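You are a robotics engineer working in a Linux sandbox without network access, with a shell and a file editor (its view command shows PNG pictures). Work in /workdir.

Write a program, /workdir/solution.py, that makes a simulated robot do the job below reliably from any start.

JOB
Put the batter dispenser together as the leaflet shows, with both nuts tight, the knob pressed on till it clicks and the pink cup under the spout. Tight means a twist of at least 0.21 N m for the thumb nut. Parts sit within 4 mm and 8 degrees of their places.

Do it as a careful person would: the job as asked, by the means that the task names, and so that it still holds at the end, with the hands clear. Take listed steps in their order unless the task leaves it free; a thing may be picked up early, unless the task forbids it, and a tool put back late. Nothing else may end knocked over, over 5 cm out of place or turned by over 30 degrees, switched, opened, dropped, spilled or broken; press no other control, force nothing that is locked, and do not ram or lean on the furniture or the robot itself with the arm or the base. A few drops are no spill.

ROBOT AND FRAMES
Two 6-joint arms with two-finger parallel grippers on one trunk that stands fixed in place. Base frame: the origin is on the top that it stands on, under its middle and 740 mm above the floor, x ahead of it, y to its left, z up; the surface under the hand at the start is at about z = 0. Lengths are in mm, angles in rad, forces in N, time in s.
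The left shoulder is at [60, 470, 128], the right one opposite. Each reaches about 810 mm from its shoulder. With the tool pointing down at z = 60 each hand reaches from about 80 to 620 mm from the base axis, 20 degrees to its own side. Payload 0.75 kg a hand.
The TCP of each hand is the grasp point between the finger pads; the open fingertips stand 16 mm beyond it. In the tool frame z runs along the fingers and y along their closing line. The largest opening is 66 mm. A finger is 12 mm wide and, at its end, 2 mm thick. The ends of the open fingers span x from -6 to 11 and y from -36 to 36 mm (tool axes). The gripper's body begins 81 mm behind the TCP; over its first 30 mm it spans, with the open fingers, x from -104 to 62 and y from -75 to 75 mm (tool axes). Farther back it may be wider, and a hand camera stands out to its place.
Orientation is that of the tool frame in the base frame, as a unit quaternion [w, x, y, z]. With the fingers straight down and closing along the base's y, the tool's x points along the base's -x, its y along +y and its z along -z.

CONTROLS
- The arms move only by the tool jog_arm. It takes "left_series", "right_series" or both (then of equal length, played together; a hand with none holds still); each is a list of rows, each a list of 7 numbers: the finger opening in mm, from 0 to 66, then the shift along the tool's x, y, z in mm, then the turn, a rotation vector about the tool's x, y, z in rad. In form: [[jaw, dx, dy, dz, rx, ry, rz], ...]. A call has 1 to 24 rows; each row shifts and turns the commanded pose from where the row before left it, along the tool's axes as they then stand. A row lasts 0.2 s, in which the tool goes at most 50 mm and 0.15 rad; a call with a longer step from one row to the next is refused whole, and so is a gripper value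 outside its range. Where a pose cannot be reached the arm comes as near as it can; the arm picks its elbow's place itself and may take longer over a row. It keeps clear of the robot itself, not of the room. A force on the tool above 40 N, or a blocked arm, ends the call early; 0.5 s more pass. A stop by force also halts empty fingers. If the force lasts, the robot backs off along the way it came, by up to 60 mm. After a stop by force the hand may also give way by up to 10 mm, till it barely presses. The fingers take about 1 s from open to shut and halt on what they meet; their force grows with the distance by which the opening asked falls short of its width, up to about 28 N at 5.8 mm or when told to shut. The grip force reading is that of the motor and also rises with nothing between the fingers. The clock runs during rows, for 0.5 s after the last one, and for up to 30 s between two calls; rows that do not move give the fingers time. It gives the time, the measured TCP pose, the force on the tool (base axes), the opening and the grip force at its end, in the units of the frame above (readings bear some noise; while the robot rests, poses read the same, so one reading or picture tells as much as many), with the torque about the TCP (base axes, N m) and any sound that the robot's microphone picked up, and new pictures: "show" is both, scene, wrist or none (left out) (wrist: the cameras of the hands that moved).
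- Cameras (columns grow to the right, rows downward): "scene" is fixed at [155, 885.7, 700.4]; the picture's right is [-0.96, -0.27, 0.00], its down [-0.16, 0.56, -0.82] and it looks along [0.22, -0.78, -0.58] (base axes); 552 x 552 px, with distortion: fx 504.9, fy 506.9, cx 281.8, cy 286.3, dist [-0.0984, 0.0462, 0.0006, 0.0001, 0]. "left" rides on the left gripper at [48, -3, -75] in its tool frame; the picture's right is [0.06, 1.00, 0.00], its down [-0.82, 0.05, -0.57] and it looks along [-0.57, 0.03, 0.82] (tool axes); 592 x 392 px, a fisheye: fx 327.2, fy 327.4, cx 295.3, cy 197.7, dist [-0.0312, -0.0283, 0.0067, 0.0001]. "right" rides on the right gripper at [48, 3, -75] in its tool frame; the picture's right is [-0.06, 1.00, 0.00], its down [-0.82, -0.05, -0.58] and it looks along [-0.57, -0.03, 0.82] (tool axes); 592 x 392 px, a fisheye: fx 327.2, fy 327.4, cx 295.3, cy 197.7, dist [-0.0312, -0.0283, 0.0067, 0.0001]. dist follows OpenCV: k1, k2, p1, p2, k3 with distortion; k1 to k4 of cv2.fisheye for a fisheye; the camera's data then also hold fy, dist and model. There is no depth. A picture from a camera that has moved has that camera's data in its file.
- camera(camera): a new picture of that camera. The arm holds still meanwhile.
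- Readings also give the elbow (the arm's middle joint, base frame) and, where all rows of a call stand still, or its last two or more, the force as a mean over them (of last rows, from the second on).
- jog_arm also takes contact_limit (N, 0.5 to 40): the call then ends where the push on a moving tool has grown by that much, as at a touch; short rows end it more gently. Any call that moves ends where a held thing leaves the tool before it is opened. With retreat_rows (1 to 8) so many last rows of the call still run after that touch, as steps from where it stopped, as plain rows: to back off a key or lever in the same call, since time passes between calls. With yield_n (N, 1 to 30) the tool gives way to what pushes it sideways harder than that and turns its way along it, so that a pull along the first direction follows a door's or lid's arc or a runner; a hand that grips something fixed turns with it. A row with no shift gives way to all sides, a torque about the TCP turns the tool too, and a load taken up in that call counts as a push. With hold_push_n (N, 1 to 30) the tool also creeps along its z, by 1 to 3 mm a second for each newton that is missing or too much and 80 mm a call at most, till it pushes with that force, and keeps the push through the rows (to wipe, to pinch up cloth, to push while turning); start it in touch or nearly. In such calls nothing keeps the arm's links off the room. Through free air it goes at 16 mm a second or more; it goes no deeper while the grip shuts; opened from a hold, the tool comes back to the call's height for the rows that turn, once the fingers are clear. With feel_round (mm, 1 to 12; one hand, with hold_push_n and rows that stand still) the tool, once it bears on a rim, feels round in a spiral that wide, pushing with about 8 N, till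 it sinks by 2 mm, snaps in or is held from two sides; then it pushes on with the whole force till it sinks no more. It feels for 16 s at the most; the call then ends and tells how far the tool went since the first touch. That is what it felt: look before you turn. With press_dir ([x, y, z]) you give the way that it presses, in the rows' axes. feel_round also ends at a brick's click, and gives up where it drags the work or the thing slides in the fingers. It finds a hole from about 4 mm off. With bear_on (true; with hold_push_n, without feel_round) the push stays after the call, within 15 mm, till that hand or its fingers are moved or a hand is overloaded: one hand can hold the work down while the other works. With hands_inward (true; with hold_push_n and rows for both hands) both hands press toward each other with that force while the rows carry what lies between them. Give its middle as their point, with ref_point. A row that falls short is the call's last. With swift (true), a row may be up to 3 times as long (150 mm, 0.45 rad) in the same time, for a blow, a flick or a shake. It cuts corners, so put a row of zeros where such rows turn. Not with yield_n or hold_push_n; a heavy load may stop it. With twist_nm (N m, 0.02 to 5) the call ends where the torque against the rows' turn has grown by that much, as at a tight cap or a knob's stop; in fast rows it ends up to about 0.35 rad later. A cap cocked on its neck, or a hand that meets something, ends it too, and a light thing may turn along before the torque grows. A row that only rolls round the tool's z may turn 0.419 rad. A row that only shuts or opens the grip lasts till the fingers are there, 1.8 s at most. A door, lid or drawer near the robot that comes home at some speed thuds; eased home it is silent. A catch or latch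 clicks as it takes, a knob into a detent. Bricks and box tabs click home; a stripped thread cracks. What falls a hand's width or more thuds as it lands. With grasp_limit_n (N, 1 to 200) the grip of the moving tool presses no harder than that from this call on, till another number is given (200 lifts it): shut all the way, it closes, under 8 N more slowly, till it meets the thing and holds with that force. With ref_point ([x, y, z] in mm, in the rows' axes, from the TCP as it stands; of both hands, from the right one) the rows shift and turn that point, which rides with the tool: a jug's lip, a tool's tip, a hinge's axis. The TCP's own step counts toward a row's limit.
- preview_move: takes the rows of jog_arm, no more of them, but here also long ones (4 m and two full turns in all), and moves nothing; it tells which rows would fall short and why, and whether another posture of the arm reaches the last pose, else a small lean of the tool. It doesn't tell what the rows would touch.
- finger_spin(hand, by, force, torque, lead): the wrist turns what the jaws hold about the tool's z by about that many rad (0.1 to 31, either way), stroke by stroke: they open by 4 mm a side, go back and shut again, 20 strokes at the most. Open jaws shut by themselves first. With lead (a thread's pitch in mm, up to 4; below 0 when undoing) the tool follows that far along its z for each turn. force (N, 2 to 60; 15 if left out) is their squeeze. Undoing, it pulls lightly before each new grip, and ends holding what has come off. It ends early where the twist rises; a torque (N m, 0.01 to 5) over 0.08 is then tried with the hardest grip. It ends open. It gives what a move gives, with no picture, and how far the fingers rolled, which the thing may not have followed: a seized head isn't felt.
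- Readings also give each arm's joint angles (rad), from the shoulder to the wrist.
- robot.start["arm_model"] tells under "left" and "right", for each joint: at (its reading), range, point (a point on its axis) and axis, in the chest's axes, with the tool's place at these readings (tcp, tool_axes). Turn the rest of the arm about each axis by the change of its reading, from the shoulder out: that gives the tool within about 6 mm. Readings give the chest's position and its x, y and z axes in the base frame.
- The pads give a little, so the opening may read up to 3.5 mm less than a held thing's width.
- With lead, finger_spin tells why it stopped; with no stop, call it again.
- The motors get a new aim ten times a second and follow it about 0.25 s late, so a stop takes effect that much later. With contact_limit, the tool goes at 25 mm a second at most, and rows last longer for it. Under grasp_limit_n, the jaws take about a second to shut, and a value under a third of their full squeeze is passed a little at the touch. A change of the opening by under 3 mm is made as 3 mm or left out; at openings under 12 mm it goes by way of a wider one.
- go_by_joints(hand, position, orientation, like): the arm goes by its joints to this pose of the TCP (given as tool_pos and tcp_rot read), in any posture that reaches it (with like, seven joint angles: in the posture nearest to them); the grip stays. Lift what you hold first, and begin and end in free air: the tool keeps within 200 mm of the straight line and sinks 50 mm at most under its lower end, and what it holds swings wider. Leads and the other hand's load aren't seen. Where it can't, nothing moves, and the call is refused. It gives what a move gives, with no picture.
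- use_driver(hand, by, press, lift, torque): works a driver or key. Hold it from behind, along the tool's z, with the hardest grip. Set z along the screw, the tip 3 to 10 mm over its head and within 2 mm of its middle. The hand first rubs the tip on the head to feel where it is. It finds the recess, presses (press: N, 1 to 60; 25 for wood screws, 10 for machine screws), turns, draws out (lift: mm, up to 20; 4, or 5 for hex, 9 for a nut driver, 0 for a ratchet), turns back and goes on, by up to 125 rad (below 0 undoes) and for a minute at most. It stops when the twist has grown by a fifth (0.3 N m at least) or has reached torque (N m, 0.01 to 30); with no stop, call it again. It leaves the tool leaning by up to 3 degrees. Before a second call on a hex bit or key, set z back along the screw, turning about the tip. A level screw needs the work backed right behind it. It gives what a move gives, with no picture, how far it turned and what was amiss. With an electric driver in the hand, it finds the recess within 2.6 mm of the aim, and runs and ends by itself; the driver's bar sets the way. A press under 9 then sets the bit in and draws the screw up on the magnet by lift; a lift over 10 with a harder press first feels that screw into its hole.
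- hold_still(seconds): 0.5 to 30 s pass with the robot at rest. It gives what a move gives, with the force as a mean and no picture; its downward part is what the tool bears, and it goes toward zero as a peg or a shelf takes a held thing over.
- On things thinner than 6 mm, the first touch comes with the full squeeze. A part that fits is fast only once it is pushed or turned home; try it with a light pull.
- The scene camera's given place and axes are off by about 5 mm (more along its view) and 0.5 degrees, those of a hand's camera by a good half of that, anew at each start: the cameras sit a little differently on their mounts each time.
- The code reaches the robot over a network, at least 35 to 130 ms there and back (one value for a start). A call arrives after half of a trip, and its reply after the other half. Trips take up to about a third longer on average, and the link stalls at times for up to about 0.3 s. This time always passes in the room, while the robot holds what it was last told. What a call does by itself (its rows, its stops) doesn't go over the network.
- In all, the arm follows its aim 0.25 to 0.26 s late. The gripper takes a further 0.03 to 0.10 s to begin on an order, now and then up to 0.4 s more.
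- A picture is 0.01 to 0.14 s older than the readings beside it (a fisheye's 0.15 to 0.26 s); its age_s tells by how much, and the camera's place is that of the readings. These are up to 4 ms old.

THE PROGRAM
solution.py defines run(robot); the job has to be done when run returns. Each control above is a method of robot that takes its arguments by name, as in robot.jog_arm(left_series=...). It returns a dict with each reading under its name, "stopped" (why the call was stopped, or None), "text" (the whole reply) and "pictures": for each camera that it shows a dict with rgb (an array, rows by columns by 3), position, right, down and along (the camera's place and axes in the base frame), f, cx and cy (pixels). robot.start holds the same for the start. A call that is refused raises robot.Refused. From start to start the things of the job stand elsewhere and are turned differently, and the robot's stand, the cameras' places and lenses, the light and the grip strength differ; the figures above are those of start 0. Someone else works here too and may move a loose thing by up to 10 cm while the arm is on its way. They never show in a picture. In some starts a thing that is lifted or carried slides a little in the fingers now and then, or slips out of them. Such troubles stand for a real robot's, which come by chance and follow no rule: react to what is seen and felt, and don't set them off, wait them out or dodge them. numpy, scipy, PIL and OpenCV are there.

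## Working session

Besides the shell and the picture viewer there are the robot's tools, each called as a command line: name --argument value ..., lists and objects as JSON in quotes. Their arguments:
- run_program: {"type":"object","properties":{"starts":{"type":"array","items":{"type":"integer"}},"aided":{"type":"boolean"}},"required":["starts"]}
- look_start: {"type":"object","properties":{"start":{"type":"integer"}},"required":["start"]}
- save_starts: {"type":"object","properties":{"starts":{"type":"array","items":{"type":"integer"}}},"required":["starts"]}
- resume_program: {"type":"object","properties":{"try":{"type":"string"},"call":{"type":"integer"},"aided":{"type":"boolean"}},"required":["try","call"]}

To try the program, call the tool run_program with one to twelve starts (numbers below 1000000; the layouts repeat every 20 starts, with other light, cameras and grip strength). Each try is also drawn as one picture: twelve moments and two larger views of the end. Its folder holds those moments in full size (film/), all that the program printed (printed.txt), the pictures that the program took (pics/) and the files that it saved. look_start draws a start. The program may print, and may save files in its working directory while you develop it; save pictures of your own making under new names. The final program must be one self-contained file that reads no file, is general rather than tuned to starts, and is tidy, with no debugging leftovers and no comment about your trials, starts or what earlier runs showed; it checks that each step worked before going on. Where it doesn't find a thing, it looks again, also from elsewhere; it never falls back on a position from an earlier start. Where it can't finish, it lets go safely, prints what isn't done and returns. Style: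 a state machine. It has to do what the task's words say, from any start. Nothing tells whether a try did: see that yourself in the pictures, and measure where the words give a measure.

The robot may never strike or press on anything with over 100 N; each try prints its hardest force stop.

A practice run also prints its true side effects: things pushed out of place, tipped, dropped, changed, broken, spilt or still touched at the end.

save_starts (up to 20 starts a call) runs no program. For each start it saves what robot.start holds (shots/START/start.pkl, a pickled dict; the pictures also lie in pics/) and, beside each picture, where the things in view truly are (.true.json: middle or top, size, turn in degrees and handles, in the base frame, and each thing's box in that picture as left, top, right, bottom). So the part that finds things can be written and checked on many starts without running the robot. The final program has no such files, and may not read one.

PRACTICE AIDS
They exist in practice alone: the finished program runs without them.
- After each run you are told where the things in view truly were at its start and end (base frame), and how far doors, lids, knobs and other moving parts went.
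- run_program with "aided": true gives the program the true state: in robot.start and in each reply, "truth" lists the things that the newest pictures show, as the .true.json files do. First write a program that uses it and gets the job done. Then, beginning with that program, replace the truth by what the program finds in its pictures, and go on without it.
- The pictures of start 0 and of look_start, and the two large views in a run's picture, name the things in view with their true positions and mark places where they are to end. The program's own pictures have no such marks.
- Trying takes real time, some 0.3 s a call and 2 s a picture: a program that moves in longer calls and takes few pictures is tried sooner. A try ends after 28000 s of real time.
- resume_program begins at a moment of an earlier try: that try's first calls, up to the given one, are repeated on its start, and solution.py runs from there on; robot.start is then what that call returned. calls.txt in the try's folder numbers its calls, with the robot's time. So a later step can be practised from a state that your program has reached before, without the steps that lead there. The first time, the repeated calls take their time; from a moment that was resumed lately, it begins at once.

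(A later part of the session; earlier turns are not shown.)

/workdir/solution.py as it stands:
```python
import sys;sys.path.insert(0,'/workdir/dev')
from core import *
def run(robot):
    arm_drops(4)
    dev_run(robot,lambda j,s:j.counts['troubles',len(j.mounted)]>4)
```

View /workdir/view/a.jpg

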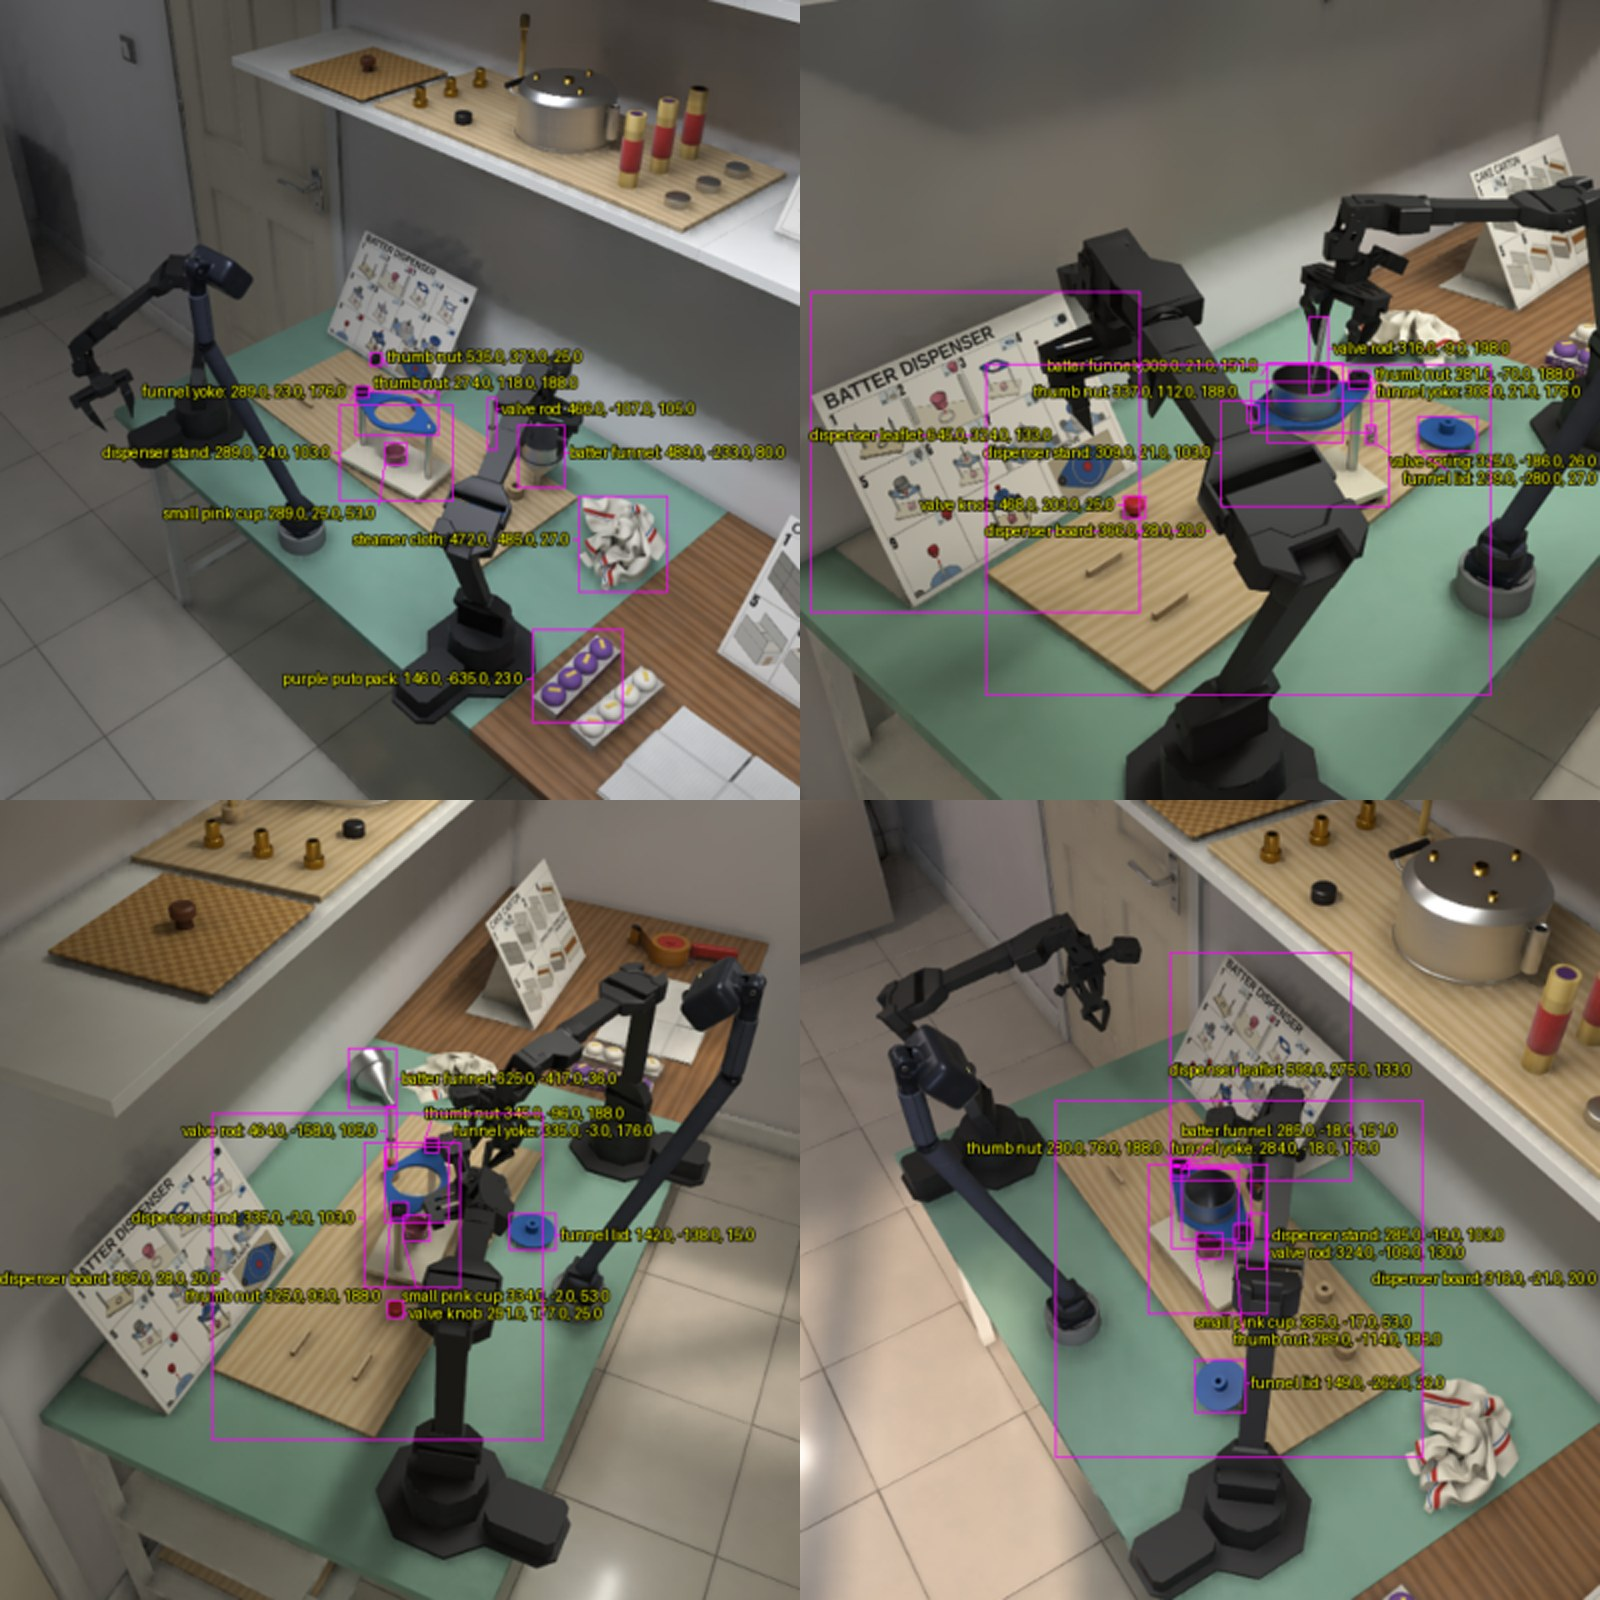

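```bash
cd /workdir; wc -l src/*.py final.py; ls runs | tail -20
```

```text
   115 src/10_geometry.py
   197 src/20_shapes.py
   138 src/30_parts.py
    89 src/40_arm.py
   146 src/50_view.py
   213 src/60_world.py
   219 src/70_hand.py
   127 src/75_space.py
   200 src/78_finder.py
   195 src/80_plans.py
   108 src/82_stand.py
   270 src/86_skills.py
   501 src/90_job.py
  2492 final.py
  5010 total
040_start193
040_start195
040_start196
040_start198
046_start1008
046_start1025
046_start1049
046_start1066
046_start190
046_start195
046_start196
046_start198
047_start200
047_start201
047_start202
047_start203
047_start204
047_start205
047_start206
047_start211
```

```bash
cd /workdir; cp final.py solution.py; cat src/90_job.py
```

```text
# -------------------------------------------------------------------------------- the job

# A part meets its guide with its foot at mouth, and ends with it at seat on its base. It has to be
# lined up to within play; once it is less than caught above its seat, the guide keeps it on its way.
Step = collections.namedtuple("Step", "label name guide mouth base seat play caught")
STEPS = (
    Step("the cup in the ring", "cup", "stand", (0, 0, 34), "stand", (0, 0, 26), 0.7, 4),
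    Step("the yoke on the posts", "yoke", "stand", (0, 0, STUD_TOP), "stand", (0, 0, POST_TOP), 0.5, 18),
    Step("the first nut tight", "nut", "stand", (POST_SPAN, 0, STUD_TOP), "stand", (POST_SPAN, 0, 168), 0.6, 10),
    Step("the second nut tight", "nut", "stand", (-POST_SPAN, 0, STUD_TOP), "stand", (-POST_SPAN, 0, 168), 0.6, 10),
    Step("the funnel in the yoke", "funnel", "yoke", (0, 0, 12), "yoke", (0, 0, YOKE_THICKNESS - FLANGE), 4, 22),
    Step("the rod in the funnel", "rod", "funnel", (0, 0, FUNNEL_TOP), "funnel", (0, 0, 0.5), 2.5, 20),
    Step("the spring over the rod", "spring", "rod", (0, 0, ROD_TOP), "rod", (0, 0, COLLAR_TOP), 0.8, 70),
    Step("the lid on the funnel", "lid", "rod", (0, 0, ROD_TOP), "funnel", (0, 0, FUNNEL_TOP - LID_SKIRT), 0.6, 12),
    Step("the knob pressed on", "knob", "rod", (0, 0, ROD_TOP), "rod", (0, 0, ROD_TOP - 10), 0.6, 6),
)
RELEASE_HEIGHT, FUNNEL_SHOULDER = dict(nut=7.0, spring=22.0), 17.0
# At what height, or else at what push, the lowering of a part ends. Yoke and spring would turn in the pads under a firm push.
LOWERING = dict(nut=(-2.5, 12), knob=(-2.5, 12), yoke=(9, 4), spring=(1, 5))
THREAD_PITCH, LIGHT_GRIP, TIGHT, TWIST_AIM, PAD_MIDDLE = 1.25, 8, 0.21, 0.31, 2.0
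SEARCH_ORDER = ("stand", "leaflet", "lid", "yoke", "funnel", "cup", "knob", "rod", "nut", "nut", "spring")
WORKPLACE, PATIENCE = np.array([300.0, 0, 0]), 10


class Job(Worker):
    """The state machine: each state is a method that returns the next state."""

    def __init__(self, robot):
        super().__init__(robot)
        self.stock = [Part(name) for name in SEARCH_ORDER]
        self.named = {part.name: part for part in self.stock}
        self.stand, self.mounted = self.named["stand"], {}
        self.step = self.part = self.plan = self.rest = self.origin = self.passage = None
        self.counts, self.eyes, self.stand_ready, self.at_guide = collections.Counter(), [], False, False
        self.idle_twists, self.nut_bears, self.clicks_before = {hand: [0.05] for hand in self.rig.hands}, False, 0

    def advance(self, state):
        try:
            return state()
        except Exception as trouble:
            print("Trouble in %s: %s" % (state.__name__, trouble))
            log("TROUBLE", trouble, "" if isinstance(trouble, Trouble) else "BUG " + __import__("traceback").format_exc())
            if state == self.give_up:
                return self.report
            return self.recover if self.count("troubles") <= PATIENCE else self.give_up

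    def count(self, what):
        """Counts one more of something within the present step."""
        self.counts[what, len(self.mounted)] += 1
        return self.counts[what, len(self.mounted)]

    def mouth(self):
        guide, seat = self.named[self.step.guide].frame, self.seat()
        return pose(place(guide, self.step.mouth), swing(seat[:3, 2], guide[:3, 2]) @ seat[:3, :3])

    def seat(self, step=None):
        step = step or self.step
        return self.named[step.base].frame @ pose(step.seat)

    def built(self):
        return [self.stand] + list(self.mounted.values())

    def mates(self):
        names = (self.step.guide, self.step.base) + ("yoke",) * (self.step.name in ("nut", "rod")) + ("lid",) * (self.step.name == "knob")
        return [self.named[name] for name in dict.fromkeys(names)]

    def seating(self, step, part):
        """How far a part lies beside and above its seat, and how far it leans."""
        off = inverse(self.seat(step)) @ part.pose_at(self.rig.postures())
        askew = abs(np.arcsin(off[1, 0])) * POST_SPAN if part.name == "yoke" else 0
        return norm(off[:2, 3]) + askew, off[2, 3], lean(off)

    def seated(self, step, part):
        beside, above, tilt = self.seating(step, part)
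        return beside < 3.5 and abs(above) < 3 and tilt < 7 * DEG

    def caught(self):
        beside, above, tilt = self.seating(self.step, self.part)
        return beside < max(4.5, 2 * self.step.play) and -4 < above < self.step.caught and tilt < 10 * DEG

    def put_on_seat(self, step, part, height=0.0):
        self.world.attach(part, self.named[step.base], pose(step.seat + height * Z), spread(0.4, 0.25, 0.002, 0.003))

    def shake_assembly(self, slide):
        """Allows for a slide of the stand, and for the play of the parts on it."""
        self.world.loosen_together(self.built(), spread(slide, 0, 0, slide / 150))
        for part in self.mounted.values():
            self.world.loosen_together([part], spread(0.1, 0.03, 0.005 * (part.name == "rod")))

    # ---- finding things

    def survey(self):
        """Looks over the table for all that is unknown or no longer in its place."""
        lost = self.board.frame is not None and any(part.frame is None for part in self.stock)
        views = self.look_round(LOOKOUTS + FURTHER_LOOKOUTS * lost, self.count("surveys") - 1)
        if not self.finder.find_board(views):
            raise Trouble("the board is not in sight")
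        if self.stand.frame is not None:
            self.shake_assembly(3)
        if self.stand.frame is None or not self.follow(views, self.built() + [self.board], spread(0, 0, 0), spread(6, 0, 0, 0.05)):
            self.find_assembly(views)
        for part in self.stock:
            if part not in self.built() and (part.frame is None or self.world.support(views, part)[0] < SEEN):
                self.finder.find(views, part)
        for part in self.stock:
            if part.frame is None and part.grip:
                self.seek(views, part)
        return self.next_step

    def find_assembly(self, views):
        """Finds the stand anew, and the mounted parts with it."""
        for part in self.built():
            self.world.lose(part)
        if not self.finder.find(views, self.stand):
            raise Trouble("the stand is not in sight")
        self.level(self.stand)
        self.stand_ready = self.stand_ready and bool(self.mounted)
        for _ in range(2):
            for step, part in self.mounted.items():
                self.put_on_seat(step, part)
            self.world.fit(views, self.built())
            if STEPS[2] not in self.mounted or self.world.support(views, self.mounted[STEPS[2]])[0] > 0.35:
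                break
            self.world.put(self.stand, self.stand.frame @ self.stand.spins()[1], spread(1, 0.2, 0.001, 0.005))

    def next_step(self):
        self.step = next((step for step in STEPS if step not in self.mounted), None)
        if self.step is None:
            return self.review
        if not self.stand_ready:
            return self.ready_stand
        if self.at_guide:
            return self.search_guide
        loose = [part for part in self.stock if part.name == self.step.name and part not in self.mounted.values()]
        part = min([part for part in loose if part.frame is not None], default=None,
                   key=lambda part: norm(part.centre() - self.mouth()[:3, 3]))
        self.part = part or loose[0]
        if part is None or not self.inspect(part):
            raise Trouble("the %s is not in sight" % self.step.name)
        return self.assess

    def search_guide(self):
        """Looks whether a part that was lost sight of at its guide has stayed there. A nut that is seen elsewhere may be the other one."""
        part, views, guesses = self.part, [], [(0, shifted(self.seat(), height * Z)) for height in range(0, 21, 4)]
        if part.frame is not None and not self.caught():
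            views, guesses = self.close_looks(part), guesses + [(-1 * (part.name == "nut"), part.frame)]
        self.put_on_seat(self.step, part, 3)
        views += self.close_looks(part)
        self.shake_assembly(2)
        self.world.fit(views, self.mates(), searches=(5,))
        guesses += [(-0.1, frame) for _, frame in self.finder.poses_at(views, part, self.seat()[:3, 3])]
        if not self.finder.choose(views, part, guesses, (4,)):
            raise Trouble("the %s is not in sight" % part.name)
        self.at_guide = self.seating(self.step, part)[0] < 15 and self.seating(self.step, part)[1] > -15
        return self.assess if self.at_guide else self.next_step

    def assess(self):
        if self.step.name == "nut" and self.caught():
            return self.return_to_nut
        if self.seated(self.step, self.part) and (self.step.name != "knob" or self.rig.clicks > self.clicks_before):
            return self.step_done
        return self.choose_grasp

    # ---- the stand

    def ready_stand(self):
        """Sees to it that the stand is level, with all feet on the board, and within reach of both hands."""
        if not self.inspect(self.stand):
            raise Trouble("the stand is not where it was")
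        log("stand", describe(self.stand.frame), "reach %.0f" % out_of_reach(self.rig, self.stand.frame))
        frame = self.stand.frame
        fine = out_of_reach(self.rig, frame) < 5 and lean(frame) < 2 * DEG and insets(self.board, frame).min() > 0
        passage = None if fine or self.count("stand plans") > 9 else stand_passage(self.planner, self.stand)
        if passage is None:
            self.stand_ready = True
            return self.next_step
        self.passage, holds, in_way = passage
        log("site", describe(self.passage[-1]), len(self.passage), [part.name for part in in_way])
        if in_way:
            self.part = in_way[0]
            return self.clear_site
        self.park(*self.rig.hands)
        self.carry(self.stand, self.passage, holds)
        return self.survey

    def clear_site(self):
        part, planner = self.part, self.planner
        if not self.inspect(part):
            raise Trouble("the %s is not where it was" % part.name)
        keep_off = list(place_each(self.passage, self.stand.skin[::3]))
        found = planner.relay(part, planner.picks(part, part.frame, ANY_PITCH), part.centre(), np.any, keep_off)
        if found is None:
            raise Trouble("there is no way to move the %s" % part.name)
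        self.plan, self.rest = found
        return self.pick

    # ---- fetching a part

    def mounting_plan(self, picks):
        return self.planner.transfer(self.part, picks, self.mouth(), shifted(self.seat(), RELEASE_HEIGHT.get(self.step.name, 0) * Z))

    def direct_plan(self, at):
        plan = self.mounting_plan(self.planner.picks(self.part, at))
        return plan and (plan, None)

    def stand_up_plan(self, at):
        if self.part.name not in SMALL:
            return None
        return self.planner.relay(self.part, self.planner.picks(self.part, at, ANY_PITCH), WORKPLACE, self.direct_plan)

    def lay_down_plan(self, at):
        if self.part.name not in LYING or lean(at) < 50 * DEG:
            return None
        picks = self.planner.picks(self.part, at, ANY_PITCH)
        return self.planner.lay_down(self.part, picks, WORKPLACE, self.stand_up_plan if self.part.name == "nut" else self.direct_plan)

    def choose_grasp(self):
        """Plans to mount the part, or else to set it down where it can be taken better."""
        part = self.part
        for way in (self.direct_plan, self.stand_up_plan, self.lay_down_plan):
            found = [(*plan, at) for at in ends(part, part.frame) for plan in [way(at)] if plan]
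            if found:
                self.plan, self.rest, at = min(found, key=lambda option: option[0].cost)
                if at is not part.frame:
                    self.world.put(part, at, spread(1, 1, 0.01))
                log("plan", self.plan.hand.name, "%.2f" % self.plan.cost, "pitch %.0f" % (angle_between(self.plan.hold[:3, 2], -Z) / DEG), None if self.rest is None else self.rest[:3, 3])
                return self.pick
        self.world.lose(part)
        raise Trouble("there is no way to take the %s" % part.name)

    def pick(self):
        part, hand = self.part, self.plan.hand
        part.grip, self.origin = self.plan.grip, part.frame
        self.grasp(part, hand, self.plan.hold)
        if part.name == "knob" and self.stand_ready and self.caught():
            self.eyes = [hand]
            return self.press
        self.rise(hand, LIFT)
        self.follow_load(part, [hand])
        return self.approach if self.rest is None else self.put_by

    def put_by(self):
        self.stand_on_board(self.part, self.rest @ self.plan.spin)
        self.at_guide = False
        if self.count("relays") > 8:
            raise Trouble("the %s does not stay as it is put" % self.part.name)
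        return self.next_step

    # ---- putting it in its place

    def watch_load(self, slide=0.7):
        self.shake_assembly(slide)
        views = self.follow_load(self.part, self.eyes, self.mates())
        if max(self.world.support([view], mate)[0] for mate in self.mates() for view in views) < SEEN:
            raise Trouble("the stand is not where it was")

    def hover(self, frame, tolerance):
        part = self.part
        self.rig.settle(part.holder, frame @ self.plan.spin @ inverse(part.frame), part.frame[:3, 3], tolerance, 0.02 * tolerance, 10)
        log("   lined up", describe(inverse(frame @ self.plan.spin) @ part.holder.now() @ part.frame))

    def approach(self):
        """Brings the part right over its guide, under the eyes of both hands; each new try aims a little aside."""
        part, hand, tries, self.at_guide = self.part, self.plan.hand, self.count("approaches") - 1, True
        self.reach(hand, shifted(self.mouth() @ self.plan.spin, HOVER * Z) @ inverse(part.frame))
        eye = self.watch([self.rig.other(hand)], self.mouth()[:3, 3] + 8 * Z, [part] + self.mates(),
                         [place(hand.now(), hand.mount[:3, 3])], radius=max(part.reach, 25))
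        self.eyes, aside = [hand] + [eye] * bool(eye), turn(Z * 2.4 * tries) @ X * 1.2 * (tries > 1)
        for height in (7.0, 2.0) if self.step.play < 2 else (5.0,):
            self.watch_load()
            self.hover(shifted(self.mouth(), height * Z + aside), self.step.play * (1 + (height > 6)))
        return self.insert

    def insert(self):
        step, part, hand = self.step, self.part, self.plan.hand
        mouth, end = self.mouth(), shifted(self.seat(), RELEASE_HEIGHT.get(step.name, 0) * Z)
        mouth[:2, 3] = place(hand.now(), part.frame[:3, 3])[:2]
        guided = 0 if step.name == "spring" else step.caught - RELEASE_HEIGHT.get(step.name, 0)
        if step.name == "funnel":
            mouth = shifted(end, (FUNNEL_SHOULDER + 2) * Z)
            self.rig.glide(hand, shifted(mouth, 6 * Z) @ self.plan.spin @ inverse(part.frame), 10)
            self.watch_load()
            self.hover(shifted(self.seat(), (FUNNEL_SHOULDER + 3) * Z), 0.5)
        self.lower(part, mouth @ self.plan.spin, end @ self.plan.spin, guided, *LOWERING.get(step.name, (1,)))
        if step.name in ("nut", "lid", "knob") and self.seating(step, part)[1] > self.mouth()[2, 3] - self.seat()[2, 3] - 3:
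            self.rig.push(hand, 5, 6, feel_round=3)
            if step.name == "lid":
                self.lower(part, self.mouth() @ self.plan.spin, end @ self.plan.spin, guided, 1)
        self.watch_load(2)
        log("   seating", np.array(self.seating(step, part)) / [1, 1, DEG])
        if not self.caught():
            raise Trouble("the %s does not go on" % part.name)
        return {"nut": self.start_nut, "knob": self.press}.get(step.name, self.release)

    def release(self):
        self.let_go(self.plan.hand, release_gape(self.part.grip))
        return self.check

    def seen_on_seat(self, views, step, part, others):
        self.put_on_seat(step, part)
        self.world.loosen_together([part], spread(0, 0, 0.02 * (part.name == "rod")))
        seen = self.follow(views, [part] + others, spread(0.5, 0.3, 0.003, 0.003), spread(4, 5, 0.1, 0.05))
        log("check", part.name, round(seen, 2), np.array(self.seating(step, part)) / [1, 1, DEG])
        return seen and self.seated(step, part)

    def check(self):
        """Makes sure that the part has ended on its seat."""
        step, part, views = self.step, self.part, self.look(self.eyes)
        self.shake_assembly(1.5)
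        truth_line(self, part.name, "stand")
        if not self.seen_on_seat(views, step, part, self.mates()):
            raise Trouble("the %s is not seen on its seat" % part.name)
        return self.step_done

    def step_done(self):
        self.mounted[self.step], self.clicks_before, self.at_guide = self.part, self.rig.clicks, False
        if self.part.name != "rod":
            self.put_on_seat(self.step, self.part)
        return self.next_step

    # ---- the nuts

    def start_nut(self):
        """Frees the room for the first stroke, which is made with the nut held fast and bearing on its stud."""
        hand = self.plan.hand
        self.park(self.rig.other(hand))
        self.eyes, self.nut_bears, at = [hand], False, hand.now() @ self.part.frame
        self.lower(self.part, shifted(at, 10 * Z), at, 10, -6)
        self.put_on_seat(self.step, self.part, RELEASE_HEIGHT["nut"])
        return self.stroke

    def return_to_nut(self):
        """Takes up a nut that is on its stud already."""
        picks = self.planner.picks(self.part, self.part.frame)
        if not picks:
            raise Trouble("there is no way to take the nut")
        self.plan, hand, self.at_guide = picks[0], picks[0].hand, True
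        self.park(self.rig.other(hand))
        self.close_in(self.part, hand, self.plan.hold)
        self.eyes, self.nut_bears = [hand], False
        return self.regrip

    def roll_room(self, hand, sense):
        """How far the hand can roll round the nut in this sense."""
        space, step = self.planner.space(hand, release_gape(self.part.grip), [self.part]), -np.eye(6)[5] * hand.side * sense
        least = min(space.gap(hand.joints) - 0.5, 0)
        return next(angle for angle in np.arange(0, 7, 0.1) for joints in [hand.joints + (angle + 0.1) * step]
                    if joints[5] * step[5] > 2.85 or space.gap(joints) < (least if angle < 0.5 else 0))

    def nut_height(self):
        return max(self.seating(self.step, self.part)[1], 0)

    def twist(self, hand):
        """The twist on the nut: the reading, less what the wrist needs to turn freely."""
        return hand.twist - max(np.median(self.idle_twists[hand]), 0.03)

    def stroke(self):
        """Runs the nut down with a grip so light that it slips when the nut bears; then the twist rises, or the hand rolls aside."""
        hand, height = self.plan.hand, self.nut_height()
        room = self.roll_room(hand, 1)
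        while room > 0.05 and not self.nut_bears:
            angle, before = min(room, max((height - 2) / THREAD_PITCH * 2 * np.pi, 0.7 if height > 1 else 0.35)), hand.now()
            self.rig.roll(hand, angle)
            room, height = room - angle, height - THREAD_PITCH * angle / (2 * np.pi)
            self.put_on_seat(self.step, self.part, max(height, 0))
            log("   stroke %.2f twist %.2f height %.1f" % (angle, hand.twist, height), hand.force, (hand.now() - before)[:3, 3], local(hand.now(), self.seat()[:3, 3]), hand.opening)
            if height > 1.5:
                self.idle_twists[hand].append(hand.twist)
            else:
                self.nut_bears = self.twist(hand) > 0.08 or norm((hand.now() - before)[:2, 3]) > 2 or height < -0.6
        return self.regrip

    def nut_hold(self):
        """The tool's pose round the nut on its stud, at the roll that it has now."""
        axis, now = self.seat(), self.plan.hand.now()
        return pose(place(axis, (self.nut_height() + 22) * Z), swing(now[:3, 2], -axis[:3, 2]) @ now[:3, :3])

    def regrip(self):
        """Opens, rolls back and centres the fingers on the nut again."""
        part, hand, rig = self.part, self.plan.hand, self.rig
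        if self.count("regrips") % 24 == 0:
            raise Trouble("the nut does not run down")
        rig.set_jaws([hand], release_gape(part.grip))
        if norm((hand.now() - self.nut_hold())[:3, 3]) > 3.5:
            rig.settle(hand, shifted(self.nut_hold(), 2 * Z), 10 * Z, 2, 0.06, 4)
        room, views = self.roll_room(hand, -1), []
        for _ in range(2):
            rig.roll(hand, -room / 2)
            views.append(rig.picture(hand))
        height = self.nut_height()
        self.shake_assembly(2)
        self.world.loosen(hand, 8 * hand.UNREST)
        self.put_on_seat(self.step, part, height)
        if not self.follow(views, self.mates() + [part], spread(0, 0, 0)) or self.world.support(views, part)[0] < 0.35:
            raise Trouble("the nut is not seen on its stud")
        log("   nut", describe(inverse(self.seat()) @ part.frame), "hand", describe(inverse(self.nut_hold()) @ hand.now()), "stand", self.stand.frame[:3, 3])
        rig.settle(hand, self.nut_hold() @ pose(-PAD_MIDDLE * X * self.nut_bears), 10 * Z, 0.6)
        rig.relax(hand)
        rig.set_jaws([hand], 0, part.grip.force if self.nut_bears else LIGHT_GRIP)
        if not self.grips(hand, part):
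            raise Trouble("the fingers missed the nut")
        return self.tighten if self.nut_bears else self.stroke

    def tighten(self):
        """Turns on with the full grip, in small steps, till the twist stays high; the grip is renewed once the fingers stray."""
        hand, twists, start = self.plan.hand, [0.1], self.plan.hand.now()
        room = self.roll_room(hand, 1)
        while room > 0.15 and len(twists) < 30 and norm((hand.now() - start)[:2, 3]) < 3.5:
            angle = 0.04 if twists[-1] > 0.08 else 0.12
            self.rig.roll(hand, angle)
            room -= angle
            twists.append(self.twist(hand))
            log("     twist %.2f" % twists[-1], hand.force, local(hand.now(), self.seat()[:3, 3]), hand.opening)
            if np.mean(twists[-3:]) > TWIST_AIM or np.mean(twists[-15:]) > 1.2 * TIGHT:
                log("   twists", np.round(100 * np.array(twists)))
                return self.release
        log("   twists", np.round(100 * np.array(twists)))
        self.nut_bears = np.mean(twists[-3:]) > 0.08
        return self.regrip

    # ---- the knob

    def press(self):
        for force in (18, 24, 30, 30):
            if self.rig.clicks == self.clicks_before:
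                self.rig.push(self.plan.hand, force, 24)
                log("   press", force, self.rig.clicks, np.array(self.seating(self.step, self.part)))
        if self.rig.clicks == self.clicks_before:
            raise Trouble("the knob does not click")
        return self.release

    # ---- trouble, and the end

    def recover(self):
        """Frees the hands, or gets a part that is still held ready for another try."""
        for hand in self.rig.hands:
            part = self.load(hand)
            if part and not self.grips(hand, part):
                self.world.lose(part)
            elif part and not (self.stand_ready and part.name in ("nut", "knob") and self.caught()):
                self.rise(hand, 25)
                return self.try_again if self.refind_load(part) and self.rest is None else self.put_down
            if hand.jaw < WIDEST or self.planner.space(hand, WIDEST).gap(hand.joints) < 15:
                self.let_go(hand, hand.jaw or hand.last_gape)
        return self.survey

    def as_held(self):
        return [Plan(0, self.part.holder, self.part.grip, inverse(self.part.frame))]

    def try_again(self):
        """Plans anew for the part as it now sits in the fingers; after some tries, or if it sits badly, it is taken afresh."""
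        plan = self.count("retries") % 4 and self.mounting_plan(self.as_held())
        if not plan:
            return self.put_down
        self.plan = plan
        return self.approach

    def put_down(self):
        """Puts a held part back where it came from, or else on a free place."""
        part, planner, held = self.part, self.planner, self.as_held()
        plan, rest = planner.putting_by(part, held, self.origin), self.origin
        if plan is None:
            plan, rest = planner.relay(part, held, place(part.holder.now(), 0 * Z), np.any) or (self.plan._replace(spin=np.eye(4)), rest)
        self.stand_on_board(part, rest @ plan.spin)
        self.at_guide = False
        return self.survey

    def review(self):
        """Looks whether the parts that lie loose in the dispenser are still in place."""
        if self.count("reviews") < 3:
            for step in (STEPS[0], STEPS[7]):
                part = self.mounted[step]
                views = self.close_looks(part)
                self.shake_assembly(1.5)
                if views and not self.seen_on_seat(views, step, part, [self.named[step.base]]):
                    del self.mounted[step]
                    return self.next_step
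        return self.finish

    def give_up(self):
        for hand in self.rig.hands:
            if self.load(hand) and self.grips(hand, self.load(hand)):
                self.put_down()
            elif hand.jaw == 0:
                self.let_go(hand, hand.last_gape)
        return self.finish

    def finish(self):
        self.park(*self.rig.hands)
        return self.report

    def report(self):
        missing = [step.label for step in STEPS if step not in self.mounted]
        print("Not done: " + ", ".join(missing) if missing else "The dispenser is put together.")


def run(robot):
    job = Job(robot)
    state = job.survey
    while state:
        state = job.advance(state)
```

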